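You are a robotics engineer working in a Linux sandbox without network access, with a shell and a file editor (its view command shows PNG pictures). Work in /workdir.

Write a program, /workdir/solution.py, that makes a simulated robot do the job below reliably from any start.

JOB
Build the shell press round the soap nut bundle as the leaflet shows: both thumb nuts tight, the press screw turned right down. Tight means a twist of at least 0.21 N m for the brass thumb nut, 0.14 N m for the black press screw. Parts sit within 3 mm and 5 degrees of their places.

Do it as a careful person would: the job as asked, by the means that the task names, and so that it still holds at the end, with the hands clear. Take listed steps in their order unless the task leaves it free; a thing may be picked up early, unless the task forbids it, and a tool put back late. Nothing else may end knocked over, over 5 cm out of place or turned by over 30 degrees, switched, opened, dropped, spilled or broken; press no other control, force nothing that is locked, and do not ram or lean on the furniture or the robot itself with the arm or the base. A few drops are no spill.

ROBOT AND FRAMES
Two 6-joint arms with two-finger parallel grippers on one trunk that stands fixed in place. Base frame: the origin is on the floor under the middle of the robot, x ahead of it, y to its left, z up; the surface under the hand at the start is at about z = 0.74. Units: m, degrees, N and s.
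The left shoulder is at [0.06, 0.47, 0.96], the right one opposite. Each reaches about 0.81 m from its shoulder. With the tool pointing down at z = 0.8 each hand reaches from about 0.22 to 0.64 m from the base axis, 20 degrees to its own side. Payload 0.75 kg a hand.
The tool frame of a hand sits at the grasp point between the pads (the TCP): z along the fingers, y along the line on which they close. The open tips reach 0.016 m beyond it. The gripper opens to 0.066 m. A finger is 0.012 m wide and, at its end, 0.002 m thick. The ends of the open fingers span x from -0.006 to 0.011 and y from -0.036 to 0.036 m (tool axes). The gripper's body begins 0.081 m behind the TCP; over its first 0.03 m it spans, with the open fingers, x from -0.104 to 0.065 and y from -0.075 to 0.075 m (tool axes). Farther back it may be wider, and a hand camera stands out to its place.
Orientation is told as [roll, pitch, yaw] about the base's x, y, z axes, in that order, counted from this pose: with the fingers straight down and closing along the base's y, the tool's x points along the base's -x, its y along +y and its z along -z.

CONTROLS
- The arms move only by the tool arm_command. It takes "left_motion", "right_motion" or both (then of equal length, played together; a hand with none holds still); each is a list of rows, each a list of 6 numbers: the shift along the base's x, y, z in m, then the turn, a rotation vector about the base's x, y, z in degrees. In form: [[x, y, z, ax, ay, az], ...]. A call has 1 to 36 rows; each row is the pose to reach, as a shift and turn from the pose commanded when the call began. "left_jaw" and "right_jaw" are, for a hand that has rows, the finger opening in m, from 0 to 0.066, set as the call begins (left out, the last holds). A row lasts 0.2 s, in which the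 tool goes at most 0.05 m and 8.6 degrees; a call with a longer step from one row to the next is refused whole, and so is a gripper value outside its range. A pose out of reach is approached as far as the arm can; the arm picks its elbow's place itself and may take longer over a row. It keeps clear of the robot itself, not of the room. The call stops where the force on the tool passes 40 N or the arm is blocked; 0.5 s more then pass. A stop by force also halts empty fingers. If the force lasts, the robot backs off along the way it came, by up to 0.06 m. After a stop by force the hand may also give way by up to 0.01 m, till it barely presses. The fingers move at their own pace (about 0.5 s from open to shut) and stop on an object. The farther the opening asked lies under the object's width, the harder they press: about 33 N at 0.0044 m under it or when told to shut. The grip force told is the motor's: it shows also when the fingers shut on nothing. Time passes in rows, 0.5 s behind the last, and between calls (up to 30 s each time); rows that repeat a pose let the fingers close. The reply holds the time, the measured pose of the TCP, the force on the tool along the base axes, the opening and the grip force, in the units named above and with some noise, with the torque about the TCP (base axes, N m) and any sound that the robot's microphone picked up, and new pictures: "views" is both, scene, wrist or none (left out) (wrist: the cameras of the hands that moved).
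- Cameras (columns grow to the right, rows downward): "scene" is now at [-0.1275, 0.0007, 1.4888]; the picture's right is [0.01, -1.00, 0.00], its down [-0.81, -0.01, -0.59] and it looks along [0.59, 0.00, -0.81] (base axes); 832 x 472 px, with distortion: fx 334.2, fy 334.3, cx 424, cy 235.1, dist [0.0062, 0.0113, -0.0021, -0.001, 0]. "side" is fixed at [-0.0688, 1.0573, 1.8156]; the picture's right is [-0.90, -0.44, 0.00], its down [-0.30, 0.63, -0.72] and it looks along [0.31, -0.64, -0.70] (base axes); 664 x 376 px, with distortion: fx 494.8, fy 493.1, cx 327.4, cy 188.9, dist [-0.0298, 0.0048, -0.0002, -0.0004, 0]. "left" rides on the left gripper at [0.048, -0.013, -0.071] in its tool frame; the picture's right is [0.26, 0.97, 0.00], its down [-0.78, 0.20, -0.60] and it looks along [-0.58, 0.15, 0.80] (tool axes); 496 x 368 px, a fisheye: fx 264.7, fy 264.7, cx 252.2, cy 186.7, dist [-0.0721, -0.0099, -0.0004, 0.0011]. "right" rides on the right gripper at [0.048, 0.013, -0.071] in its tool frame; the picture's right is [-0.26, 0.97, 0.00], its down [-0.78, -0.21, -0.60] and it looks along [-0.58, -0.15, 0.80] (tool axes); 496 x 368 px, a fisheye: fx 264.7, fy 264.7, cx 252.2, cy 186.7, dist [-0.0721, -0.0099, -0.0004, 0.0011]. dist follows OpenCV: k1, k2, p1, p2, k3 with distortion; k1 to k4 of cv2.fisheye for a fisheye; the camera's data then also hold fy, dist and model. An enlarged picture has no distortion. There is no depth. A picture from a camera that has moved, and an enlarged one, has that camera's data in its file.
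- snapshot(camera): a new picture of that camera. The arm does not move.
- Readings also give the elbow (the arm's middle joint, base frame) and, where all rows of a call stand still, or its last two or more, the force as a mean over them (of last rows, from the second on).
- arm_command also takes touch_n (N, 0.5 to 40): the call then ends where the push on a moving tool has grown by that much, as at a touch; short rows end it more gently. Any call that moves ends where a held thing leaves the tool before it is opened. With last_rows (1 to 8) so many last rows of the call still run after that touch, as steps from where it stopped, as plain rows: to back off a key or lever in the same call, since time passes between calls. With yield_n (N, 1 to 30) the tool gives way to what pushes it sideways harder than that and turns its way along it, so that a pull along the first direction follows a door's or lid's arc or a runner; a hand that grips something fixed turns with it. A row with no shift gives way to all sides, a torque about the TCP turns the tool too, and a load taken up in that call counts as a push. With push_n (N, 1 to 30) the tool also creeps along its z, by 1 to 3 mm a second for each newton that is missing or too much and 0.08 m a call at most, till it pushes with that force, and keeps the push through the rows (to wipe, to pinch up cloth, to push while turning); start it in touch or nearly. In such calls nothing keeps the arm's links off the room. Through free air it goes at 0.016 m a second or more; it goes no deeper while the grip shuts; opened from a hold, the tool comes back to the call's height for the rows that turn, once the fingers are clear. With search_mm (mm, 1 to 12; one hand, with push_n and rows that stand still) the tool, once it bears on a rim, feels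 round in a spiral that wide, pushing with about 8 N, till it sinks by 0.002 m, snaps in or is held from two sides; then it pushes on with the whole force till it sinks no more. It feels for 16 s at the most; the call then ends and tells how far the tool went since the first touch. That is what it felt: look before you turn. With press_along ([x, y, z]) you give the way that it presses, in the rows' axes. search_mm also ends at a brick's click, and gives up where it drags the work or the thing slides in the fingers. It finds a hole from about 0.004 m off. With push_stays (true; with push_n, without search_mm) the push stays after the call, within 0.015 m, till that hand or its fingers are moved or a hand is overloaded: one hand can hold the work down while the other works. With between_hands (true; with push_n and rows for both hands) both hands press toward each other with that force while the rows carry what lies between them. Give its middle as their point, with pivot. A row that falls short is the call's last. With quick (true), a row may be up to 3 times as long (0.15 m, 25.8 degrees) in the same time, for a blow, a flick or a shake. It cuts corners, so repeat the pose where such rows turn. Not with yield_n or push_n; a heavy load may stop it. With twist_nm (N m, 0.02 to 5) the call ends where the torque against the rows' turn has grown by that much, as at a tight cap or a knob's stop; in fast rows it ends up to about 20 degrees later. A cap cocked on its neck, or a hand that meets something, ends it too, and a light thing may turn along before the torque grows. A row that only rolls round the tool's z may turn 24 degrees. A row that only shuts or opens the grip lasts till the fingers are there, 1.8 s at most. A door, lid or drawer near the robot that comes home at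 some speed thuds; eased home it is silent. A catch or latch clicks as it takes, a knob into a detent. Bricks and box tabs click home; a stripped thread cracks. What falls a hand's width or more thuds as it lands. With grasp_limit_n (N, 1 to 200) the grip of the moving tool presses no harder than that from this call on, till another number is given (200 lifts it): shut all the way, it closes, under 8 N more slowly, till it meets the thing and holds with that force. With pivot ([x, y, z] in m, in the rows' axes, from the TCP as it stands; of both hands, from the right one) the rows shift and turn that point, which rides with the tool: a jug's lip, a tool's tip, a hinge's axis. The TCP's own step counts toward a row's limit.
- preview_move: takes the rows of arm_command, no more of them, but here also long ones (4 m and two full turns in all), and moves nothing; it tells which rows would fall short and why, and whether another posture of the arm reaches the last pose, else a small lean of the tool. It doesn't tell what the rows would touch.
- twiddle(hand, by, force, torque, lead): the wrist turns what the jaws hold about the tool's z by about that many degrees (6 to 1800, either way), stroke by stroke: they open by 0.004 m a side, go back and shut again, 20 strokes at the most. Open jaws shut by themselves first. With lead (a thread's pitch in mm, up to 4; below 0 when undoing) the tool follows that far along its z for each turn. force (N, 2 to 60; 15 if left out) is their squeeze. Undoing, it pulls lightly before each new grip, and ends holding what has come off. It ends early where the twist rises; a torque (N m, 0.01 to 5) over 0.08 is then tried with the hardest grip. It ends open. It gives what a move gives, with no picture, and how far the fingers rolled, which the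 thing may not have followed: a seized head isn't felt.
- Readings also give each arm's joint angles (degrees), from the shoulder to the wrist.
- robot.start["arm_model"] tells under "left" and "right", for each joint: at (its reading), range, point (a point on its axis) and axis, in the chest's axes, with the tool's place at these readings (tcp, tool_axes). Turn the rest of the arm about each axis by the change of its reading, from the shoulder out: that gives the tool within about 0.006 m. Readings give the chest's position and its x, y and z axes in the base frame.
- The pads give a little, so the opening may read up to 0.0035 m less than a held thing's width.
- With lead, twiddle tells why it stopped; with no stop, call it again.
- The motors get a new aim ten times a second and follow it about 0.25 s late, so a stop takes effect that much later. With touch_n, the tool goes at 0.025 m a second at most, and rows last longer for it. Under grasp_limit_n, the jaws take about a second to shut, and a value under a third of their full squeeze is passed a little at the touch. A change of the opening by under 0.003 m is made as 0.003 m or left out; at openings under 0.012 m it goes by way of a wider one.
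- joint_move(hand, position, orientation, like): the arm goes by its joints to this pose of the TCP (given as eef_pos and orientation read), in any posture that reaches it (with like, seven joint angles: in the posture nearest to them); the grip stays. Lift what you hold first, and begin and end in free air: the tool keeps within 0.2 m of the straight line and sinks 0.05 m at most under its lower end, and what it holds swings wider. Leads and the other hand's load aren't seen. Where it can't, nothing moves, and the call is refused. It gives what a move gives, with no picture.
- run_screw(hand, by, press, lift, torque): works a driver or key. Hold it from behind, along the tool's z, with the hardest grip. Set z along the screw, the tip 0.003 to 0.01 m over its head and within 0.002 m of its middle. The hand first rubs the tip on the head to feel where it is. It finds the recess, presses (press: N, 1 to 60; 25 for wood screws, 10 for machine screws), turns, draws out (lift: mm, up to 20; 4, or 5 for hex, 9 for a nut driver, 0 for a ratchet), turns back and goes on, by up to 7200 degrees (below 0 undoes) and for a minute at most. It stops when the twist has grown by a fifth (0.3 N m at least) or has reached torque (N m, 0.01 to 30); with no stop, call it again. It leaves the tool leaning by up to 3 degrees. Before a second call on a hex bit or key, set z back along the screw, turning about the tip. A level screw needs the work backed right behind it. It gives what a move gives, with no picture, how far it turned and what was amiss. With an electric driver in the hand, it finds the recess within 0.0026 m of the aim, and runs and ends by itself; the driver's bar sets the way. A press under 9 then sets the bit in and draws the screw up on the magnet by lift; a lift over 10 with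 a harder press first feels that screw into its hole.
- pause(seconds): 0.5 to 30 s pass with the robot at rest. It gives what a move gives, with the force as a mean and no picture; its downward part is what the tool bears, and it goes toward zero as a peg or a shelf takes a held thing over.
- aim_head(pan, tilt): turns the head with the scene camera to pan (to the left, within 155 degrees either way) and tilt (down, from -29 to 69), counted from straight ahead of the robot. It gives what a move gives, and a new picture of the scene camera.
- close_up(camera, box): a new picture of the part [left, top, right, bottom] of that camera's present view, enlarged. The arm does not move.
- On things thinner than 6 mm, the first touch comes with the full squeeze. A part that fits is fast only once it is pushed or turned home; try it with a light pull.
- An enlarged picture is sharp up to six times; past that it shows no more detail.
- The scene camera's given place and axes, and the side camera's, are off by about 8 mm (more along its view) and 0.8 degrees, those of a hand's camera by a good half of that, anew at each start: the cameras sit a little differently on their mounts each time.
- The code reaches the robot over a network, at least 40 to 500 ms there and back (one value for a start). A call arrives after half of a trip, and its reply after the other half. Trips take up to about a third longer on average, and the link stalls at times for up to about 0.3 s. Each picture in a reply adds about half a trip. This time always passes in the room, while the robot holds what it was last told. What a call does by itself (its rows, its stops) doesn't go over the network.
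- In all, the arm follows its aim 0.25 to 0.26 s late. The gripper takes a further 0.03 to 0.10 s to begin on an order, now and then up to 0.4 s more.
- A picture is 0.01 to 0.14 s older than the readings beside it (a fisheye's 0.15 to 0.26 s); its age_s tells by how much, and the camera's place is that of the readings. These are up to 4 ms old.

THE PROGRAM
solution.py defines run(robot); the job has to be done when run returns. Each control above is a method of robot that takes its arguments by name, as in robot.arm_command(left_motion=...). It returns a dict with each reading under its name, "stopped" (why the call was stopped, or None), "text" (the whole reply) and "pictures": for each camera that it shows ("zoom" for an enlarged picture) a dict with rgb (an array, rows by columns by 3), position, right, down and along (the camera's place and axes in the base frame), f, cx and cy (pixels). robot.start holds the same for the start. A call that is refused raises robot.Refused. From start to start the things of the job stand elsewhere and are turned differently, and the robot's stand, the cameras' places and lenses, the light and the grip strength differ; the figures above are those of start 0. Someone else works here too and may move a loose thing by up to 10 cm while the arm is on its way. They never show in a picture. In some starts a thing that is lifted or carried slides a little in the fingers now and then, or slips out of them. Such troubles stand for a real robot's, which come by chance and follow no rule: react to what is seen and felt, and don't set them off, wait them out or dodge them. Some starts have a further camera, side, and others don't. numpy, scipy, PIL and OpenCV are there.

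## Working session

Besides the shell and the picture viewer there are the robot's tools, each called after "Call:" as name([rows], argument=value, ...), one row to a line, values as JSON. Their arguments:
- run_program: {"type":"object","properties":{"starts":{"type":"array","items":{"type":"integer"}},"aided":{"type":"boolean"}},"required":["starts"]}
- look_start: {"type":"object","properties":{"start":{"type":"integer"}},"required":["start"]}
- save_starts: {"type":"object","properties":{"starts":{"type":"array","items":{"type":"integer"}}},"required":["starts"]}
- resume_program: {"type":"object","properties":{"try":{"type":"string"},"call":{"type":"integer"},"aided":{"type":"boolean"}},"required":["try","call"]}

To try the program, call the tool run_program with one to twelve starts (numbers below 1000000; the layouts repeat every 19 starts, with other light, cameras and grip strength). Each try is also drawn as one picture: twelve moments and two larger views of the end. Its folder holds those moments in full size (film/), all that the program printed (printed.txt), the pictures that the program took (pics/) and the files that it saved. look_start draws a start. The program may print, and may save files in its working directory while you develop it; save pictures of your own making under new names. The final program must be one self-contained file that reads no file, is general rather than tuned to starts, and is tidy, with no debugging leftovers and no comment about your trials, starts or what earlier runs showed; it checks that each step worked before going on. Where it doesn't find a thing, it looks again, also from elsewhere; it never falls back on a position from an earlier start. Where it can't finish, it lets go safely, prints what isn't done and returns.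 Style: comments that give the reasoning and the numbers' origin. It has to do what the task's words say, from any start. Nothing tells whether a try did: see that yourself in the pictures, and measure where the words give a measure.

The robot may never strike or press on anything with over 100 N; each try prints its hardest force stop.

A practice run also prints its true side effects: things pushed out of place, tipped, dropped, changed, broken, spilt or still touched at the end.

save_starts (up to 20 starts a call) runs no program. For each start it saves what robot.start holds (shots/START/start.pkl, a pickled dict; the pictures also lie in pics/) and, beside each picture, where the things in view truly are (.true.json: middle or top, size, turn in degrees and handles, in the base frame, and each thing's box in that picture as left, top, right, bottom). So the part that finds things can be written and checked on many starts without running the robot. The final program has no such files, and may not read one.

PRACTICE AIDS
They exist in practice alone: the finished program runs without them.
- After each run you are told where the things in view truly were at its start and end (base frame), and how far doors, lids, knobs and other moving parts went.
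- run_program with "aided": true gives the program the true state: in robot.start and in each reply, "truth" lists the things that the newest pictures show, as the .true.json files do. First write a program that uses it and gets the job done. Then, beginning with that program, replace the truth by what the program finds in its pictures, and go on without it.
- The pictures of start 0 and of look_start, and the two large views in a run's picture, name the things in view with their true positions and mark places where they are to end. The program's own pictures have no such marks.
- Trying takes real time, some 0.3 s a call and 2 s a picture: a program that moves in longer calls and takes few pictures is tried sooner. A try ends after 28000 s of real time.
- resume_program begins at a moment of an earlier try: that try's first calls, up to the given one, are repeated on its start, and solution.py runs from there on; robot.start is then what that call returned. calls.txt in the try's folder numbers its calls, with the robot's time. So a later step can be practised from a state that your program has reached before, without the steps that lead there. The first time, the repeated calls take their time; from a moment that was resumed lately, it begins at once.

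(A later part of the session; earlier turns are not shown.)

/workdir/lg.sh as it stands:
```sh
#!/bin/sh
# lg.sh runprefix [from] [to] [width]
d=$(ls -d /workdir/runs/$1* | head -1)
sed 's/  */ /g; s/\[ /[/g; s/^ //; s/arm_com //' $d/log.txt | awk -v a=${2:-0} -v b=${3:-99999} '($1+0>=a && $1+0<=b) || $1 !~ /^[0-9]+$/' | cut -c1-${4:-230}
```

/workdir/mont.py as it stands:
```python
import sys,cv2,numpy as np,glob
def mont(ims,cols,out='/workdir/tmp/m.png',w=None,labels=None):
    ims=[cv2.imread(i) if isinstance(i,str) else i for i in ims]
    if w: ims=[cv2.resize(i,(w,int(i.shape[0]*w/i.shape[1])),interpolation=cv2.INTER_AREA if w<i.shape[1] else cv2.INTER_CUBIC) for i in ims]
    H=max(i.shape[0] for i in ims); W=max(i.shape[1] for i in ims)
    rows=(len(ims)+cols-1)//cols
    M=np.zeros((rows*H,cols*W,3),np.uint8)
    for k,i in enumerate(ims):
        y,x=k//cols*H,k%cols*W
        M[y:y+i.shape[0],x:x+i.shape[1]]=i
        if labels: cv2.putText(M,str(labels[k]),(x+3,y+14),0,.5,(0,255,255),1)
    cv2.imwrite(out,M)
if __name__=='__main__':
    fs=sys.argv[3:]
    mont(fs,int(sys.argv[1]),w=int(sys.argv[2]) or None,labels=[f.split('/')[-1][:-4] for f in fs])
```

```bash
cd /workdir && ./lg.sh 030_start20 0 140 210 | head -150
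```

```text
1 1 joint_m l [342.6 240.5 1099.9] o66.1 F[0 0 2] w[0 99 39] 
2 2 joint_m r [268.1 -108.4 1069.5] o66.1 F[1 0 1] w[0 97 60] 
3 6 l [248.3 499.9 1049.6] o44.8 F[4 0 2] w[0 91 -9] r [250. -499.6 1050.8] o44.8 F[3 -1 2] w[0 91 -9] 
4 6 MOUNT left [-2.5 -1.3 -7.4 0.1 -0. -0.1]
5 6 MOUNT right [-0.4 -3.5 1.5 -0.3 0.1 0.3]
6 8 aim_hea 
7 9 pause 
11 9 SURVEY fra[533. 69.9 745.2] t0.0 y163.4 | cup[649.7 191.6 747.2] t0.0 | sie[569.5 319.6 747.7] t0.0 | bas[522.8 182.8 747.9] t0.5 | bun[508. 253.7 747.9] t0.0 | ram[438.6 195. 747.9] t0.0 | bri[416. -138.5
11 9 TRUTH fra[527 73 823] y164 t0 | cup[644 196 770] y-79 t0 | sie[563 323 756] y-97 t0 | bas[518 187 772] y-91 t0 | bun[502 257 763] y74 t0 | ram[434 198 763] y96 t0 | bri[413 -135 761] y75 t26 | nut[530 -109
11 9 DRAG [('left', [1.0, 82.0, 30.0, 0.0]), ('right', [-1.0, 70.0, 55.0, 12.0])] [260. -40. 740.] 90.0
11 9 == take_posts
12 45 l [435.6 122.4 893.8] o39.9 F[-3 2 0] w[-1 30 1] 
14 45 LOOK l d[5.8 -0.8 0.4 -1.3 1.1 1. ] sup 0.76/827 | frame sup 0.83/549 d[-0.7 -0.5 1.1 -0. -0. 0. ] [532.3 69.4 746.3] t0.0 y163.4 TRUE[527 73 823] y164 t0
15 48 l [455.3 102.6 857.5] o39.9 F[-4 3 3] w[-3 26 2] 
17 48 LOOK l d[-0.3 -0.8 0.6 0.1 -0. 0. ] sup 0.76/821 | frame sup 0.84/557 d[-0.7 0.2 0.9 0. -0. -0. ] [531.6 69.6 747.2] t0.0 y163.4 TRUE[527 73 823] y164 t0
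18 52 l [468.9 88.4 825.2] o39.9 F[-3 4 2] w[-3 24 2] 
18 52 settled [1.7 0.3 0.6] rot [0.4 0.3 0.2]
19 57 r [550.2 -19.4 858.6] o39.9 F[-4 -3 2] w[62 17 -72] 
20 58 r [549.1 -11. 849. ] o39.9 F[-3 -4 2] w[63 16 -73] 
22 58 LOOK r d[-2.2 1.2 -1.3 -2.5 -4. 2.6] sup 0.82/613 | frame sup 0.82/451 d[-0.6 0.4 0.3 0. 0. 0.1] [531. 70. 747.5] t0.0 y163.5 TRUE[527 73 823] y164 t0
23 62 r [578.9 23.6 832.9] o39.9 F[-6 -4 3] w[48 19 -52] 
25 62 LOOK r d[-0.4 -0.3 0.3 -0.1 -0.1 -0.3] sup 0.84/552 | frame sup 0.84/392 d[-0.4 0.7 -0. 0. 0. -0.2] [530.6 70.7 747.4] t0.0 y163.2 TRUE[527 73 823] y164 t0
26 65 r [595.6 53.2 813.6] o39.9 F[-8 -6 2] w[33 26 -35] 
26 65 settled [1.9 -0.7 1.1] rot [-0.2 0. 0. ]
27 67 l [470.1 86.3 825.6] o13.7 F[-2 1 5] w[-3 24 2] r [595.4 53.9 813.8] o12.2 F[0 2 0] w[33 26 -35] 
27 67 == drag
28 69 l [455.5 89.2 826.8] o13.7 F[8 -6 -4] w[-4 21 2] r [569.9 25.1 813.8] o11.4 F[14 10 -7] w[58 16 -62] 
29 71 l [455.6 89.2 826.8] o13.7 F[-1 2 1] w[-3 20 2] r [569.9 25. 813.8] o11.4 F[3 3 -4] w[59 16 -62] 
30 72 l [455.5 88. 827.2] o39.5 F[0 0 0] w[-3 20 2] r [570. 25.3 814.8] o40.3 F[1 2 -2] w[60 16 -63] 
31 74 l [431.7 110.5 886.2] o39.5 F[3 -4 -2] w[-3 25 2] r [538.3 -20.1 856.6] o40.3 F[6 4 -4] w[83 16 -88] 
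32 79 l [250.9 495.9 1062.4] o39.5 F[3 1 2] w[0 93 -10] 
33 84 r [262.5 -492.5 1068.3] o40.3 F[4 0 2] w[4 93 -8] 
34 85 r [253.8 -499. 1068.3] o40.3 F[4 -1 3] w[3 94 -7] 
38 85 SURVEY fra[513.4 55.2 745.7] t0.0 y148.7 | cup[649.5 191.5 747.2] t0.0 | sie[569.4 319.6 747.7] t0.0 | bas[522.3 182.9 747.8] t0.0 | bun[508.1 253.7 747.7] t0.0 | ram[438.6 194.9 747.8] t0.0 | bri[416.1 -
38 85 TRUTH fra[508 59 823] y149 t0 | cup[644 196 770] y-79 t0 | sie[563 323 756] y-97 t0 | bas[518 186 772] y-91 t0 | bun[502 257 763] y74 t0 | ram[434 198 763] y96 t0 | bri[412 -135 761] y75 t26 | nut[530 -10
38 85 DRAG [('left', [1.0, 82.0, 30.0, 0.0]), ('right', [-1.0, 82.0, 37.0, 0.0])] [260. -40. 740.] 90.0
38 85 == take_posts
39 94 l [424.2 123.5 894.5] o39.5 F[-2 3 1] w[-4 29 2] 
41 94 LOOK l d[-0.9 -0.5 -0.1 -0.1 -0.1 -0. ] sup 0.71/827 | frame sup 0.82/544 d[-1.1 -1.4 1. -0. 0. 0. ] [512.3 53.8 746.7] t0.0 y148.7 TRUE[508 59 823] y149 t0
42 97 l [440.4 103.3 859. ] o39.5 F[-4 3 1] w[-2 25 1] 
44 97 LOOK l d[-0.3 -1.1 0.5 0.1 0.1 0.1] sup 0.70/777 | frame sup 0.82/521 d[-0.7 0.2 1.1 0. -0. 0.2] [511.6 54. 747.7] t0.0 y148.9 TRUE[508 59 823] y149 t0
45 101 l [455. 88.4 825.5] o39.5 F[-3 3 1] w[-3 22 1] 
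45 101 settled [2.4 0.1 0.5] rot [0.3 -0. -0.1]
46 106 r [527.2 -17.4 902.6] o40.3 F[1 1 2] w[2 40 3] 
47 107 r [526.7 -17.5 890. ] o40.3 F[0 1 2] w[1 39 3] 
49 107 LOOK r d[0.7 -2.6 -0.5 0.2 0.2 0.4] sup 0.73/634 | frame sup 0.76/551 d[0. -0.8 0.3 -0. 0. -0.1] [511.7 53.2 748. ] t0.0 y148.8 TRUE[508 59 823] y149 t0
50 111 r [550.2 1.8 853. ] o40.3 F[-8 -8 0] w[1 40 4] 
52 111 LOOK r d[-0.9 -0.6 0.5 -0.1 -0.1 -0.3] sup 0.74/559 | frame sup 0.78/484 d[-0.9 -0.3 0.4 0. 0. 0. ] [510.8 52.9 748.4] t0.0 y148.9 TRUE[508 59 823] y149 t0
53 114 r [569.4 18.6 824.3] o40.3 F[-10 -8 2] w[2 44 3] 
54 116 r [569.4 19.3 827.2] o40.3 F[-8 -8 0] w[2 44 3] 
54 116 settled [0.4 -1.1 0.7] rot [-0.1 -0.1 -0.1]
55 118 l [456.3 86.1 826.1] o13.7 F[-2 1 3] w[-3 22 1] r [568.8 20.3 827. ] o13.7 F[-1 -2 2] w[2 44 3] 
55 118 == drag
56 120 l [442.9 87.5 826.9] o13.7 F[8 -7 -6] w[-2 20 0] r [541.1 -1.6 827.4] o13.7 F[15 12 -6] w[2 32 4] 
57 122 l [426.1 85.9 827.4] o13.7 F[9 -6 -4] w[-3 18 1] r [506.9 -22. 826.8] o13.7 F[14 10 -7] w[1 25 4] 
58 124 l [405.7 82.7 826.2] o14.1 F[8 -4 -3] w[-3 18 0] r [472.9 -37.2 827.5] o13.7 F[12 9 -1] w[1 19 4] 
59 126 l [385.4 80. 825.1] o14.1 F[7 -1 -4] w[-4 16 0] r [437.3 -50.9 829.3] o13.7 F[11 10 -8] w[2 15 3] 
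60 127 l [385.2 80. 825.2] o14.1 F[0 1 0] w[-3 16 -1] r [437. -51. 829.4] o13.7 F[5 7 -9] w[1 15 4] 
61 128 l [385.7 79.9 825.4] o39.9 F[1 -1 -1] w[-4 16 0] r [435.8 -51.1 828.8] o39.5 F[2 3 -3] w[2 15 3] 
62 130 l [366. 104.2 888.3] o39.9 F[4 -4 -2] w[-3 23 -1] r [410.1 -78.7 893.6] o39.5 F[4 5 -2] w[1 20 4] 
63 134 l [253.2 496.7 1058. ] o39.9 F[4 1 2] w[0 92 -10] 
64 139 r [253.2 -497.5 1061.1] o39.5 F[4 -1 1] w[3 93 -5] 
68 139 SURVEY fra[422.9 19.5 746. ] t0.0 y115.3 | cup[649. 191.3 747.1] t0.0 | sie[568.7 319.3 747.7] t0.0 | bas[521.6 182.6 747.8] t0.0 | bun[507.3 253.5 747.8] t0.0 | ram[437.9 194.7 747.8] t0.0 | bri[396.1 -
68 139 TRUTH fra[419 22 823] y116 t0 | cup[643 196 770] y-79 t0 | sie[562 323 756] y-97 t0 | bas[517 186 772] y-91 t0 | bun[502 257 763] y74 t0 | ram[433 197 763] y96 t0 | bri[395 -146 755] y96 t0 | nut[529 -10
68 139 DRAG [('left', [1.0, 82.0, 24.0, 0.0]), ('right', [-1.0, 82.0, 30.0, 0.0])] [260. -40. 740.] 90.0
68 139 == take_posts
69 152 l [368.8 109. 901.3] o39.9 F[-2 4 1] w[-3 38 1] 
71 152 LOOK l d[-0. 1.1 -0.7 -0.2 -0.1 -0.2] sup 0.81/719 | frame sup 0.88/425 d[-0.9 -0.7 0.7 -0.4 -0.1 0. ] [421.9 18.8 746.7] t0.4 y115.3 TRUE[419 22 823] y116 t0
72 155 l [383.2 91.7 860.5] o39.9 F[-3 2 1] w[-3 31 1] 
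74 155 LOOK l d[-0.3 -0.5 -0. 0.2 0. 0.1] sup 0.77/707 | frame sup 0.86/471 d[-0.3 0.3 0.2 0.4 0.1 0.1] [421.6 19.2 746.9] t0.0 y115.4 TRUE[419 22 823] y116 t0
75 159 l [392.2 80. 825.1] o39.9 F[-3 3 2] w[-2 27 0] 
76 161 l [394.8 78. 826.9] o39.9 F[-1 3 1] w[-2 27 0] 
76 161 settled [-0.8 0.7 -0.5] rot [-0.3 -0.3 -0.1]
77 165 r [416. -76.6 896.6] o39.5 F[-3 -4 0] w[0 34 4] 
79 165 LOOK r d[-1.5 1.6 -0.3 0.1 -0.2 -0. ] sup 0.77/610 | frame sup 0.82/371 d[0.4 1.5 -0.8 0.6 -0.3 0.5] [422. 20.7 746.1] t0.6 y115.9 TRUE[419 22 823] y116 t0
80 169 r [437.1 -53.5 857.1] o39.5 F[-3 -4 2] w[2 31 3] 
82 169 LOOK r d[0. 1. 0.5 -0.2 0.2 -0.1] sup 0.81/666 | frame sup 0.82/485 d[-0.3 -0.6 1.1 -0.6 0.3 -0.2] [421.7 20.1 747.2] t0.0 y115.7 TRUE[419 22 823] y116 t0
83 172 r [449.1 -39.4 823.6] o39.5 F[-5 -5 1] w[2 29 3] 
84 174 r [453.1 -39.5 826.2] o39.5 F[-4 -6 1] w[2 29 3] 
84 174 settled [-0. -2.2 0.4] rot [0.2 0.2 -0.4]
85 176 l [394.9 76.8 826.3] o13.7 F[-3 3 1] w[-2 27 0] r [451.4 -37.8 826.5] o13.7 F[-5 -6 2] w[2 29 3] 
85 176 == drag
86 178 l [380. 72.1 823.5] o14.1 F[7 -4 -6] w[-3 27 0] r [425.6 -47.9 831. ] o14.8 F[13 13 -6] w[2 23 2] 
87 180 l [365.3 67. 823.4] o14.4 F[2 -2 0] w[-2 26 0] r [382.9 -61.7 829.3] o0.0 F[0 0 0] w[2 20 2] stopped in row 6 (right hand): the held thing left the tool; the commanded 
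87 180 !! SETBACK in send : a move ended early: stopped in row 6 (right hand): the held thing left the tool; the commanded pose is now the measured one
87 180 == recover
88 181 l [365.4 67. 823.5] o14.4 F[0 0 1] w[-2 26 0] 
89 183 l [365.6 66.9 823.5] o30.4 F[0 0 0] w[-2 26 0] 
90 185 l [353. 83.9 871.4] o30.4 F[4 -4 -3] w[-2 31 0] 
91 186 joint_m l [352.4 85. 869.1] o30.4 F[1 -1 2] w[-2 31 0] 
92 187 r [382.9 -61.6 829.4] o0.0 F[0 -1 1] w[2 20 2] 
93 189 r [383.3 -61.7 829.5] o16.0 F[1 0 1] w[2 20 2] 
94 192 r [367.7 -81.7 875.6] o16.0 F[3 4 -2] w[2 25 3] 
95 192 joint_m r [366.1 -83.3 871.5] o16.0 F[-1 -1 2] w[2 25 2] 
96 197 l [250.1 497.8 1048.6] o30.4 F[2 0 1] w[0 91 -10] 
97 202 r [251.3 -498.3 1051.6] o16.0 F[4 0 2] w[2 91 -6] 
101 202 SURVEY fra[392.7 7.5 745.4] t6.5 y108.2 | cup[648.5 191.1 747.3] t0.0 | sie[568.4 319.1 747.7] t0.0 | bas[521.4 182.5 747.8] t0.0 | bun[507.1 253.3 747.8] t0.0 | ram[437.6 194.6 747.9] t0.0 | bri[382.9 
101 202 TRUTH fra[381 9 822] y109 t6 | cup[643 196 770] y-79 t0 | sie[562 323 756] y-97 t0 | bas[517 186 772] y-91 t0 | bun[501 257 763] y74 t0 | ram[433 197 763] y96 t0 | bri[381 -151 755] y116 t9 | nut[529 -1
101 202 DRAG [('left', [1.0, 82.0, 24.0, 0.0]), ('right', [-1.0, 82.0, 30.0, 0.0])] [260. -40. 740.] 90.0
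101 202 == take_posts
102 214 l [340.1 102.7 899.4] o40.3 F[1 1 2] w[-2 36 1] 
104 214 LOOK l d[0. -0.1 -0.2 -0.1 -0. -0.1] sup 0.80/640 | frame sup 0.93/356 d[-0.5 -0.7 0.6 -0.4 0.1 0.2] [392.2 6.8 746. ] t6.5 y108.4 TRUE[381 9 822] y109 t6
105 218 l [352.6 84.1 856.6] o40.3 F[-1 3 1] w[-3 30 1] 
107 218 LOOK l d[0.2 0.2 -0.1 -0. -0.1 0.1] sup 0.77/614 | frame sup 0.89/388 d[-0.1 0.5 0.1 0.1 -0.1 -0.1] [392.2 7.3 746.1] t6.5 y108.3 TRUE[381 9 822] y109 t6
108 222 l [362. 69.2 820.7] o40.3 F[-3 4 1] w[-2 26 1] 
108 222 settled [1.4 -0.6 1.2] rot [0.3 0.3 0. ]
109 226 r [372.5 -92.3 896.8] o39.9 F[-2 -3 1] w[2 30 2] 
111 226 LOOK r d[-0. -0.6 0.1 -0. -0.1 -0. ] sup 0.77/688 | frame sup 0.78/342 d[-0.6 1. -0.2 0.3 0.3 0.1] [391.6 8.3 745.9] t6.3 y108.4 TRUE[381 9 822] y109 t6
112 230 r [390.3 -71.1 859.2] o39.9 F[-2 -3 0] w[2 26 3] 
114 230 LOOK r d[-0. -0.1 0. -0. -0. 0. ] sup 0.75/635 | frame sup 0.77/403 d[-0.2 -0.3 0.3 0.1 -0.2 -0. ] [391.5 8. 746.2] t6.4 y108.3 TRUE[381 9 822] y109 t6
115 234 r [403.6 -54.4 824.9] o39.9 F[-3 -5 2] w[2 23 2] 
115 234 settled [1.6 -0. 1.6] rot [-0. -0. -0.]
116 235 l [365.6 68.9 821.7] o14.4 F[-1 2 3] w[-2 26 0] r [405.4 -55.4 824.5] o14.4 F[-1 -4 -1] w[2 23 3] 
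116 235 == drag
117 237 l [350.8 64. 819.7] o14.8 F[6 -5 -6] w[-3 25 1] r [377.4 -68.4 821.5] o14.4 F[10 9 -3] w[3 18 1] 
118 239 l [337.7 56.9 818.7] o14.8 F[6 1 6] w[-2 23 0] r [351. -80.8 819.9] o14.1 F[10 8 -1] w[4 14 0] 
119 240 l [338. 57. 818.5] o14.4 F[1 0 0] w[-3 23 0] r [351.2 -80.6 820.3] o14.1 F[1 3 0] w[4 14 -1] 
120 242 l [337.9 56.7 818.6] o40.3 F[0 0 0] w[-3 23 0] r [351.3 -80.2 820.8] o39.9 F[0 1 -1] w[5 14 -2] 
121 244 l [323. 80.1 881.3] o40.3 F[3 -6 -2] w[-3 30 0] r [331.6 -105.6 883.8] o39.9 F[3 4 -2] w[4 22 -1] 
122 248 l [251.7 495.7 1060.6] o40.3 F[3 0 2] w[0 93 -10] 
123 252 r [253.5 -498.9 1057. ] o39.9 F[4 0 1] w[3 92 -6] 
127 252 SURVEY fra[354. -8.2 744. ] t4.1 y98.1 | cup[648.6 191.1 747.1] t0.0 | sie[568.3 319. 747.8] t0.0 | bas[521.6 182.5 747.8] t0.4 | bun[507. 253.2 747.8] t0.0 | ram[437.5 194.5 747.8] t0.0 | bri[363.9 -16
127 252 TRUTH fra[346 -5 819] y99 t4 | cup[643 196 770] y-79 t0 | sie[562 323 756] y-97 t0 | bas[516 186 772] y-91 t0 | bun[501 256 763] y74 t0 | ram[433 197 763] y96 t0 | bri[359 -164 753] y138 t5 | nut[529 -1
127 252 DRAG [('left', [1.0, 82.0, 24.0, 0.0]), ('right', [-1.0, 82.0, 24.0, -12.0])] [260. -10. 740.] 90.0
127 252 == take_posts
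128 265 l [318.2 90.5 897.9] o40.3 F[2 -1 2] w[-3 35 1] 
130 265 LOOK l d[-0.6 -0.4 1.2 0.1 0.1 -0.1] sup 0.67/641 | frame sup 0.92/354 d[0.1 -0.4 0.8 -0.4 -0. -0.1] [354.1 -8.6 744.8] t4.2 y98.0 TRUE[346 -5 819] y99 t4
131 269 l [326.6 72.8 855.7] o40.3 F[-2 4 1] w[-2 29 1] 
133 269 LOOK l d[0.3 0.6 0.3 -0.1 0.1 0. ] sup 0.79/627 | frame sup 0.88/402 d[-0.3 0.3 -0.4 0.1 0.2 -0. ] [353.7 -8.3 744.4] t4.0 y97.9 TRUE[346 -5 819] y99 t4
134 273 l [340.2 58.2 820.1] o40.3 F[-2 4 2] w[-3 25 1] 
134 273 settled [1.1 0.9 1.3] rot [0.3 0. -0.1]
135 277 r [331.7 -95.8 905.1] o39.9 F[1 1 2] w[-9 39 26] 
137 277 LOOK r d[0.2 -0.3 -0. 0.2 0. 0.1] sup 0.77/769 | frame sup 0.70/345 d[1.4 1.7 -2. 1. -0.7 0.5] [355.1 -6.6 742.4] t4.6 y98.4 TRUE[346 -5 819] y99 t4
138 281 r [342.6 -84.7 854.5] o39.9 F[-2 -3 1] w[-10 32 27] 
140 281 LOOK r d[0.3 -0.5 -0.4 0.1 -0.1 0.1] sup 0.76/745 | frame sup 0.75/343 d[0.7 0.4 -0.7 0.6 -0.6 0.1] [355.8 -6.2 741.6] t5.2 y98.5 TRUE[346 -5 819] y99 t4
```

```bash
cd /workdir && ls runs/030_start20 runs/030_start20/film | head -80
```

```text
runs/030_start20:
calls.txt
ck_011.pkl
ck_027.pkl
ck_038.pkl
ck_055.pkl
ck_068.pkl
ck_085.pkl
ck_087.pkl
ck_1003.pkl
ck_101.pkl
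ck_1018.pkl
ck_1027.pkl
ck_1042.pkl
ck_1051.pkl
ck_1066.pkl
ck_1075.pkl
ck_1090.pkl
ck_1099.pkl
ck_116.pkl
ck_127.pkl
ck_142.pkl
ck_152.pkl
ck_167.pkl
ck_176.pkl
ck_191.pkl
ck_200.pkl
ck_215.pkl
ck_224.pkl
ck_228.pkl
ck_244.pkl
ck_253.pkl
ck_268.pkl
ck_277.pkl
ck_293.pkl
ck_302.pkl
ck_318.pkl
ck_327.pkl
ck_342.pkl
ck_351.pkl
ck_355.pkl
ck_370.pkl
ck_379.pkl
ck_394.pkl
ck_403.pkl
ck_418.pkl
ck_427.pkl
ck_442.pkl
ck_451.pkl
ck_467.pkl
ck_476.pkl
ck_480.pkl
ck_495.pkl
ck_504.pkl
ck_519.pkl
ck_528.pkl
ck_543.pkl
ck_552.pkl
ck_567.pkl
ck_576.pkl
ck_591.pkl
ck_600.pkl
ck_604.pkl
ck_620.pkl
ck_629.pkl
ck_645.pkl
ck_654.pkl
ck_669.pkl
ck_678.pkl
ck_693.pkl
ck_702.pkl
ck_717.pkl
ck_726.pkl
ck_730.pkl
ck_745.pkl
ck_754.pkl
ck_769.pkl
ck_778.pkl
ck_793.pkl
ck_802.pkl
```

```bash
cd /workdir && ./lg.sh 030_start20 140 260 190 | grep -E 'SURVEY|TRUTH|DRAG|==| r \[.* o1[0-9]|SETB' | cut -c1-330 | head -50; ./lg.sh 030_start20 152 156 600 | grep -E 'SURVEY|TRUTH'; ls runs/030_start20/film; ./lg.sh 030_start26 0 230 330 | grep -E 'SURVEY|TRUTH|DRAG|SETB'
```

```text
142 286 l [341.3 56.9 820.4] o14.1 F[-2 4 2] w[-2 25 1] r [359.4 -73.1 819.2] o14.1 F[-4 -5 2] w[-10 28 26] 
142 286 == drag
143 288 l [323.1 56.2 820.8] o14.4 F[7 -8 -4] w[-3 23 1] r [335.5 -78.6 817. ] o14.4 F[10 8 -8] w[-11 25 27] 
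144 289 l [323. 56.3 820.8] o14.4 F[1 -1 -2] w[-3 22 1] r [335.3 -78.6 817. ] o14.1 F[1 1 -2] w[-11 25 26] 
152 302 SURVEY fra[337.2 -9.7 742.9] t4.5 y96.1 | cup[648.2 190.9 747.4] t0.0 | sie[568.3 319. 747.7] t0.0 | bas[521.2 182.4 747.7] t0.0 | bun[507. 253.2 747.8] t0.0 | ram[437.4 194.5 747.8]
152 302 TRUTH fra[328 -8 819] y97 t4 | cup[643 196 770] y-79 t0 | sie[562 323 756] y-97 t0 | bas[516 186 772] y-91 t0 | bun[501 256 763] y74 t0 | ram[433 197 763] y96 t0 | bri[358 -166 753] 
152 302 DRAG [('left', [1.0, 82.0, 24.0, 0.0]), ('right', [-1.0, 82.0, 24.0, -12.0])] [260. -10. 740.] 90.0
152 302 == take_posts
167 332 l [325.8 56.1 819.6] o14.1 F[-2 3 0] w[-2 24 0] r [340. -74.8 819.8] o14.1 F[-2 -4 3] w[-12 26 28] 
167 332 == drag
168 333 l [326.1 56.5 819.4] o14.1 F[1 0 -2] w[-2 24 0] r [340.4 -74.4 820.1] o14.1 F[-1 -2 2] w[-12 26 29] 
176 346 SURVEY fra[337.1 -9.6 743.2] t4.5 y96.1 | cup[648.4 191. 747.2] t0.0 | sie[568.3 319. 747.7] t0.0 | bas[521.3 182.5 747.7] t0.0 | bun[507. 253.2 747.8] t0.0 | ram[437.4 194.5 747.8] 
176 346 TRUTH fra[328 -8 819] y97 t4 | cup[643 196 770] y-79 t0 | sie[562 323 756] y-97 t0 | bas[516 186 772] y-91 t0 | bun[501 256 763] y74 t0 | ram[433 197 763] y96 t0 | bri[358 -166 753] 
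176 346 DRAG [('left', [1.0, 82.0, 24.0, 0.0]), ('right', [-1.0, 82.0, 24.0, -12.0])] [260. -10. 740.] 90.0
176 346 == take_posts
191 376 l [326.5 55.4 820.9] o14.1 F[0 0 0] w[-2 25 0] r [339.3 -74.9 820.1] o14.1 F[-4 -4 4] w[-12 26 29] 
191 376 == drag
192 377 l [327. 55.8 820.6] o14.1 F[1 0 -2] w[-2 24 0] r [339.8 -74.4 820.6] o14.1 F[-1 -1 1] w[-13 26 30] 
200 390 SURVEY fra[337.2 -9.5 743.1] t4.5 y96.0 | cup[648.5 191. 747.1] t0.0 | sie[568.4 319. 747.7] t0.0 | bas[521.2 182.4 747.7] t0.0 | bun[507. 253.2 747.8] t0.0 | ram[437.4 194.5 747.9] 
200 390 TRUTH fra[328 -8 819] y97 t4 | cup[643 196 770] y-79 t0 | sie[562 323 756] y-97 t0 | bas[516 186 772] y-91 t0 | bun[501 256 763] y74 t0 | ram[433 197 763] y96 t0 | bri[358 -166 753] 
200 390 DRAG [('left', [1.0, 82.0, 24.0, 0.0]), ('right', [-1.0, 82.0, 24.0, -12.0])] [260. -10. 740.] 90.0
200 390 == take_posts
215 420 l [325.8 56.3 820.2] o14.1 F[0 1 1] w[-3 24 1] r [339.6 -74. 820. ] o14.1 F[-2 -2 3] w[-12 26 29] 
215 420 == drag
216 422 l [325.9 56.4 820.1] o14.1 F[0 0 -4] w[-2 24 0] r [339.7 -73.8 820.3] o14.1 F[-2 -2 -3] w[-12 27 28] 
224 434 SURVEY fra[337.1 -9.6 743.1] t4.5 y96.1 | cup[648.3 190.9 747.3] t0.0 | sie[568.3 319. 747.7] t0.0 | bas[521.2 182.4 747.8] t0.0 | bun[507. 253.2 747.8] t0.0 | ram[437.4 194.5 747.9]
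224 434 TRUTH fra[328 -8 819] y97 t4 | cup[643 196 770] y-79 t0 | sie[562 323 756] y-97 t0 | bas[516 186 772] y-91 t0 | bun[501 256 763] y74 t0 | ram[433 197 763] y96 t0 | bri[358 -166 753] 
224 434 == recover
228 434 SURVEY fra[336.9 -9.6 743.4] t4.5 y96.1 | cup[648.5 191. 747.1] t0.0 | sie[568.3 319. 747.8] t0.0 | bas[521.2 182.4 747.7] t0.0 | bun[507. 253.2 747.8] t0.0 | ram[437.4 194.5 747.9] 
228 434 TRUTH fra[328 -8 819] y97 t4 | cup[643 196 770] y-79 t0 | sie[562 323 756] y-97 t0 | bas[516 186 772] y-91 t0 | bun[501 256 763] y74 t0 | ram[433 197 763] y96 t0 | bri[358 -166 753] 
228 434 DRAG [('left', [1.0, 82.0, 24.0, 0.0]), ('right', [-1.0, 82.0, 24.0, -12.0])] [260. -10. 740.] 90.0
228 434 == take_posts
244 469 l [325.8 55. 821.8] o14.1 F[-2 3 0] w[-2 24 0] r [340.4 -73.2 821.3] o14.1 F[-3 -4 5] w[-12 26 28] 
244 469 == drag
245 470 l [326. 55.2 821.7] o14.1 F[1 -1 -3] w[-2 24 0] r [340.5 -72.9 821.5] o14.1 F[0 1 1] w[-12 26 29] 
253 483 SURVEY fra[337.2 -9.5 743.1] t4.5 y96.1 | cup[648.5 191. 747.1] t0.0 | sie[568.3 319. 747.7] t0.0 | bas[521.2 182.4 747.8] t0.0 | bun[507. 253.2 747.8] t0.0 | ram[437.4 194.5 747.8] 
253 483 TRUTH fra[328 -8 819] y97 t4 | cup[643 196 770] y-79 t0 | sie[562 323 756] y-97 t0 | bas[516 186 772] y-91 t0 | bun[501 256 763] y74 t0 | ram[433 197 763] y96 t0 | bri[357 -166 753] 
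253 483 DRAG [('left', [1.0, 82.0, 24.0, 0.0]), ('right', [-1.0, 82.0, 24.0, -12.0])] [260. -10. 740.] 90.0
253 483 == take_posts
152 302 SURVEY fra[337.2 -9.7 742.9] t4.5 y96.1 | cup[648.2 190.9 747.4] t0.0 | sie[568.3 319. 747.7] t0.0 | bas[521.2 182.4 747.7] t0.0 | bun[507. 253.2 747.8] t0.0 | ram[437.4 194.5 747.8] t0.0 | bri[361. -168.6 742.6] t5.2 y138.8 | nut[530.1 -113.3 747.9] t0.0 | nut[571.4 -244.8 747.9] t0.0 | scr[607.9 -171.2 747.9] t0.0 y27.9
152 302 TRUTH fra[328 -8 819] y97 t4 | cup[643 196 770] y-79 t0 | sie[562 323 756] y-97 t0 | bas[516 186 772] y-91 t0 | bun[501 256 763] y74 t0 | ram[433 197 763] y96 t0 | bri[358 -166 753] y139 t5 | nut[529 -109 755] y-118 t0 | nut[571 -241 755] y105 t0 | scr[607 -166 773] y-91 t0
00_0s.png
01_79s.png
02_122s.png
03_202s.png
04_315s.png
05_496s.png
06_683s.png
07_952s.png
08_1178s.png
09_1454s.png
10_1699s.png
11_1998s.png
11 9 SURVEY fra[517.6 -13.4 745.5] t0.0 y153.5 | cup[630. 148.9 747.2] t0.0 | sie[641.1 287. 747.7] t0.0 | bas[521.9 218.6 747.8] t0.0 | bun[562.5 313.5 740. ] t20.4 | ram[418.7 227. 748. ] t0.0 | bri[451.1 -198.2 749.8] t3.5 y86.4 | nut[525.4 -157.8 748. ] t0.0 | nut[547.4 -243.3 747.9] t0.0 | scr[609.4 -199.9 747.9] t0.0 y28.2
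11 9 TRUTH fra[511 4 823] y-25 t0 | cup[621 169 770] y84 t0 | sie[629 307 756] y168 t0 | bas[512 236 772] y118 t0 | bun[545 335 759] y-57 t20 | ram[409 242 763] y-18 t0 | bri[445 -180 765] y-90 t0 | nut[525 -140 755] y-90 t0 | nut[549 -225 755] y115 t0 | scr[610 -180 773] y-90 t0
11 9 DRAG [('left', [1.0, 82.0, 37.0, -12.0]), ('right', [-1.0, 82.0, 30.0, 12.0])] [260. -40. 740.] 90.0
40 70 SURVEY fra[417.2 -22.6 745.7] t0.0 y116.5 | cup[628.9 148.9 747.1] t0.0 | sie[640.1 286.9 747.6] t0.0 | bas[520.8 218.6 747.8] t0.0 | bun[562. 313.7 739.7] t20.3 | ram[417.7 227.2 747.9] t0.0 | bri[435.2 -203.1 750.4] t2.1 y116.3 | nut[523.9 -157.8 747.8] t0.0 | nut[545.8 -243.3 747.8] t0.0 | scr[607.8 -200. 747.8] t0.0 y2
40 70 TRUTH fra[412 -7 823] y-62 t0 | cup[620 169 770] y84 t0 | sie[628 307 756] y168 t0 | bas[511 236 772] y118 t0 | bun[544 335 759] y-58 t20 | ram[408 242 763] y-18 t0 | bri[430 -186 765] y-62 t0 | nut[523 -140 755] y-90 t0 | nut[547 -225 755] y115 t0 | scr[608 -180 773] y-90 t0
40 70 DRAG [('left', [1.0, 82.0, 24.0, 0.0]), ('right', [-1.0, 82.0, 24.0, 0.0])] [260. -40. 740.] 90.0
67 120 SURVEY fra[374.5 -27. 742.4] t6.1 y103.5 | cup[628.4 148.7 747.2] t0.0 | sie[639.7 286.7 747.7] t0.0 | bas[520.3 218.4 747.9] t0.0 | bun[562.2 313.8 739.3] t19.9 | ram[417.3 227.1 748. ] t0.0 | bri[428.9 -202.5 750.8] t5.7 y124.6 | nut[523.3 -157.9 747.9] t0.0 | nut[545.1 -243.5 747.8] t0.0 | scr[607.1 -200.1 747.9] t0.0 
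67 120 TRUTH fra[361 -14 820] y-75 t6 | cup[619 169 770] y84 t0 | sie[628 307 756] y168 t0 | bas[510 236 772] y118 t0 | bun[544 335 759] y-59 t20 | ram[408 242 763] y-18 t0 | bri[426 -185 763] y-54 t6 | nut[523 -140 755] y-90 t0 | nut[547 -225 755] y115 t0 | scr[608 -180 773] y-90 t0
67 120 DRAG [('left', [1.0, 82.0, 24.0, -12.0]), ('right', [-1.0, 82.0, 24.0, 0.0])] [260. -40. 740.] 90.0
91 161 SURVEY fra[373.9 -27. 742.6] t6.1 y103.6 | cup[628.4 148.7 747.1] t0.0 | sie[639.6 286.7 747.8] t0.0 | bas[520.2 218.4 748. ] t0.0 | bun[562.3 313.9 739.2] t19.8 | ram[417.3 227.1 748. ] t0.0 | bri[426.8 -201.8 753.4] t5.5 y124.8 | nut[523.3 -157.9 747.9] t0.0 | nut[544.9 -243.4 747.9] t0.0 | scr[607. -200.1 747.9] t0.0 y
91 161 TRUTH fra[361 -14 820] y-75 t6 | cup[619 169 770] y84 t0 | sie[628 307 756] y168 t0 | bas[510 236 772] y118 t0 | bun[544 335 759] y-59 t20 | ram[407 242 763] y-18 t0 | bri[426 -185 763] y-54 t6 | nut[523 -140 755] y-90 t0 | nut[547 -225 755] y115 t0 | scr[608 -180 773] y-90 t0
91 161 DRAG [('left', [1.0, 82.0, 24.0, -12.0]), ('right', [-1.0, 82.0, 24.0, 0.0])] [260. -40. 740.] 90.0
115 202 SURVEY fra[373.7 -27. 742.5] t6.1 y103.7 | cup[628.4 148.7 747.1] t0.0 | sie[639.6 286.6 747.8] t0.0 | bas[520.4 218.5 747.9] t0.0 | bun[562.5 314. 739. ] t19.8 | ram[417.2 227.1 748. ] t0.0 | bri[425.6 -201.4 754.9] t5.4 y124.9 | nut[523.2 -157.9 747.9] t0.0 | nut[545. -243.4 747.9] t0.0 | scr[607. -200.1 748. ] t0.0 y2
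115 202 TRUTH fra[360 -14 820] y-75 t6 | cup[619 169 770] y84 t0 | sie[628 307 756] y168 t0 | bas[510 236 772] y118 t0 | bun[544 335 759] y-59 t20 | ram[408 242 763] y-18 t0 | bri[426 -185 763] y-54 t6 | nut[523 -140 755] y-90 t0 | nut[547 -225 755] y115 t0 | scr[608 -180 773] y-90 t0
115 202 DRAG [('left', [1.0, 82.0, 24.0, -12.0]), ('right', [-1.0, 82.0, 24.0, 0.0])] [260. -40. 740.] 90.0
139 243 SURVEY fra[373.3 -27. 742.4] t6.1 y103.7 | cup[628.4 148.7 747.1] t0.0 | sie[639.6 286.6 747.7] t0.0 | bas[520.4 218.4 747.9] t0.0 | bun[562.6 314.1 738.8] t19.8 | ram[417.2 227.1 748.1] t0.0 | bri[425. -201.2 755.8] t5.3 y125.0 | nut[523.2 -157.9 747.9] t0.0 | nut[545. -243.4 747.9] t0.0 | scr[607. -200.1 748. ] t0.0 y2
139 243 TRUTH fra[360 -14 820] y-75 t6 | cup[619 169 770] y84 t0 | sie[628 307 756] y168 t0 | bas[510 236 772] y118 t0 | bun[544 335 759] y-59 t20 | ram[408 242 763] y-18 t0 | bri[426 -185 763] y-54 t6 | nut[523 -140 755] y-90 t0 | nut[547 -225 755] y115 t0 | scr[608 -180 773] y-90 t0
143 243 SURVEY fra[373.3 -27. 742.5] t6.1 y103.7 | cup[628.3 148.7 747.2] t0.0 | sie[639.6 286.6 747.7] t0.0 | bas[520.4 218.4 747.8] t0.0 | bun[562.7 314.1 738.8] t19.7 | ram[417.3 227.1 748. ] t0.0 | bri[424.6 -201. 756.2] t5.2 y125.0 | nut[523.3 -157.9 747.9] t0.0 | nut[545. -243.5 747.9] t0.0 | scr[607. -200.1 748. ] t0.0 y2
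143 243 TRUTH fra[360 -14 820] y-75 t6 | cup[619 169 770] y84 t0 | sie[628 307 756] y168 t0 | bas[510 236 772] y118 t0 | bun[544 335 759] y-59 t20 | ram[408 242 763] y-18 t0 | bri[426 -185 763] y-54 t6 | nut[523 -140 755] y-90 t0 | nut[547 -225 755] y115 t0 | scr[608 -180 773] y-90 t0
143 243 DRAG [('left', [1.0, 82.0, 24.0, -12.0]), ('right', [-1.0, 82.0, 24.0, 0.0])] [260. -40. 740.] 90.0
167 287 SURVEY fra[372.9 -26.9 742.6] t6.0 y103.7 | cup[628.4 148.7 747.1] t0.0 | sie[639.7 286.7 747.7] t0.0 | bas[520.3 218.4 747.9] t0.0 | bun[562.6 314. 738.6] t20.2 | ram[417.2 227. 748. ] t0.0 | bri[424.6 -201. 756.4] t5.2 y125.0 | nut[523.3 -157.9 747.9] t0.0 | nut[545.1 -243.4 747.9] t0.0 | scr[607.1 -200.1 748. ] t0.0 y
167 287 TRUTH fra[360 -14 820] y-75 t6 | cup[619 169 770] y84 t0 | sie[628 307 756] y168 t0 | bas[510 236 772] y118 t0 | bun[544 335 759] y-59 t20 | ram[408 242 763] y-18 t0 | bri[426 -185 763] y-54 t6 | nut[523 -140 755] y-90 t0 | nut[547 -225 755] y115 t0 | scr[608 -180 773] y-90 t0
167 287 DRAG [('left', [1.0, 82.0, 24.0, -12.0]), ('right', [-1.0, 82.0, 24.0, 0.0])] [260. -40. 740.] 90.0
192 330 SURVEY fra[372.4 -26.9 742.7] t6.0 y103.7 | cup[628.2 148.6 747.3] t0.0 | sie[639.7 286.7 747.7] t0.0 | bas[520.4 218.4 747.9] t0.0 | bun[562.8 314.3 738.5] t19.6 | ram[417.2 227.1 748. ] t0.0 | bri[424.6 -201. 756.4] t5.2 y125.0 | nut[523.3 -157.9 747.9] t0.0 | nut[545.1 -243.5 747.9] t0.0 | scr[607.1 -200.1 748. ] t0.0
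192 330 TRUTH fra[359 -14 820] y-75 t6 | cup[619 169 770] y84 t0 | sie[628 307 756] y168 t0 | bas[511 236 772] y118 t0 | bun[544 335 759] y-59 t20 | ram[408 242 763] y-18 t0 | bri[426 -185 763] y-54 t6 | nut[523 -140 755] y-90 t0 | nut[547 -225 755] y115 t0 | scr[608 -180 773] y-90 t0
192 330 DRAG [('left', [1.0, 82.0, 24.0, -12.0]), ('right', [-1.0, 82.0, 24.0, 0.0])] [260. -40. 740.] 90.0
216 371 SURVEY fra[372.2 -27. 742.6] t6.0 y103.8 | cup[628.2 148.6 747.4] t0.0 | sie[639.7 286.7 747.7] t0.0 | bas[520.4 218.4 747.8] t0.0 | bun[563. 314.3 738.5] t19.7 | ram[417.3 227. 748. ] t0.0 | bri[424.4 -201. 756.6] t5.2 y125.0 | nut[523.3 -157.9 747.9] t0.0 | nut[545. -243.5 747.9] t0.0 | scr[607.1 -200.1 748. ] t0.0 y28
216 371 TRUTH fra[359 -14 820] y-75 t6 | cup[619 169 770] y84 t0 | sie[628 307 756] y168 t0 | bas[511 236 772] y118 t0 | bun[544 335 759] y-59 t20 | ram[408 242 763] y-18 t0 | bri[426 -185 763] y-54 t6 | nut[523 -140 755] y-90 t0 | nut[547 -225 755] y115 t0 | scr[608 -180 773] y-90 t0
216 371 DRAG [('left', [1.0, 82.0, 24.0, -12.0]), ('right', [-1.0, 82.0, 24.0, 0.0])] [260. -40. 740.] 90.0
```

```bash
cd /workdir && python3 mont.py 3 560 runs/030_start20/film/00_0s.png runs/030_start20/film/02_122s.png runs/030_start20/film/04_315s.png runs/030_start26/film/00_0s.png runs/030_start26/film/01*.png runs/030_start26/film/03*.png; cat rl.py; cat tmp/t21.py
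```

```text
# replay helpers: load(run, n) -> J with the state before look n and the pictures of that look
import sys,os,pickle,glob,numpy as np,cv2
sys.path.insert(0,'/workdir'); from devlib import *
G={}
for n in 'geom parts fit find kin arm cell eyes job'.split(): exec(compile(open('/workdir/src/%s.py'%n).read(),n,'exec'),G)
w=open('/workdir/exp/wrap.py').read()
G['_N']=[0]
exec(w[w.index('def _ps('):w.index('def _hook(')],G); exec(w[w.index('def _overlay('):w.index('def _look_before(')],G)
globals().update({k:v for k,v in G.items() if not k.startswith('__')})
ps,overlay=G['_ps'],G['_overlay']; U=np.repeat([MM,DEG],3)
class Replay:
    def __init__(s,start,pics): s.start,s.pics=start,list(pics)
    def snapshot(s,camera): return {'pictures':{camera:s.pics.pop(0)}}
    def close_up(s,camera,box): return {'pictures':{'zoom':s.pics.pop(0)}}
def rundir(run): return sorted(glob.glob('/workdir/runs/%s*'%run))[0]
def start_of(d):
    f=d+'/start.pkl'; return pickle.load(open(f,'rb'))
def load(run,n):
    d=rundir(run); st,arm,focus,pics=pickle.load(open(d+'/looks/%03d.pkl'%n,'rb'))
    J=Job(Replay(start_of(d),pics)); G['_restore'](J,st); c=J.cell
    arm=[a for a in J.arms if a.name==arm][0]
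    return J,arm,(None if focus is None else ([c.board,c.frame]+c.parts)[focus]),pics
def load_survey(run,n):
    d=rundir(run); st,pics=pickle.load(open(d+'/looks/%03d_survey.pkl'%n,'rb'))
    J=Job(Replay(start_of(d),pics)); G['_restore'](J,st); return J,pics
def load_ck(run,n):
    d=rundir(run); J=Job(Replay(start_of(d),[])); G['_restore'](J,pickle.load(open(d+'/ck_%03d.pkl'%n,'rb'))); return J
# offline planner check on the survey logs
import sys,time,os; sys.path.insert(0,'/workdir')
from devlib import *
globals().update(src(*['src/%s.py'%n for n in 'geom parts fit find kin arm cell eyes job'.split()]))
class R: pass
for s in map(int,sys.argv[1:]):
    r=R(); r.start=pickle.load(open(f'shots/{s}/start.pkl','rb')); J=Job(r); c=J.cell
    for a in J.arms: a.read=a.hand.pose=J.rest_pose(a); a.expected=a.joints
    T=[t for t in json.load(open(f'shots/{s}/pics/000_scene.true.json'))['things'] if t['name'] in SHORT]
    for b in [c.board,c.frame]+c.parts:
        t=next((t for t in T if SHORT[t['name']]==b.name),None)
        if not t: print('no truth',b.name); continue
        T.remove(t); b.found=True
        b.pose=pose(np.array(t['centre'])-[0,0,t['size'][2]/2],about_z(t['yaw']*DEG))
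        if b.name in('ram','bundle','nut'): b.local[2,3]=max(b.local[2,3],.748)
    t0=time.time()
    w,goal=c.plan_drag(); out=[' '.join(f'{a.name[0]}{v[0]:+d} h{v[1]/MM:.0f} l{v[2]/DEG:.0f} a{v[3]/DEG:.0f}' for a,v in w.items())+f' goal {[int(c.can_drag(nudged(c.frame.pose,difference(goal,c.frame.pose)*k/8),w)) for k in range(1,9)]} {time.time()-t0:.0f}s']
    c.frame.pose=goal; out.append('y%.0f'%(c.frame.position[1]/MM))
    if os.environ.get('DRAG'): print(s,out); continue
    for p in c.parts:
        if not p.found: continue
        t0=time.time(); o=p.name[:3]
        try:
          for k in range(3):
            arm,lean,T_,place,pl=c.plan(p); o+=f' {arm.name[0]}{lean}'
            if place is None: break
            p.pose=place; o+='>(%.2f,%.2f)'%tuple(place[:2,3])
        except Setback as e: o+=' FAIL'
        p.hang_on(c.frame); p.local=p.seat; out.append(o+f' {time.time()-t0:.0f}s')
    print(s,' | '.join(out),flush=True)
```

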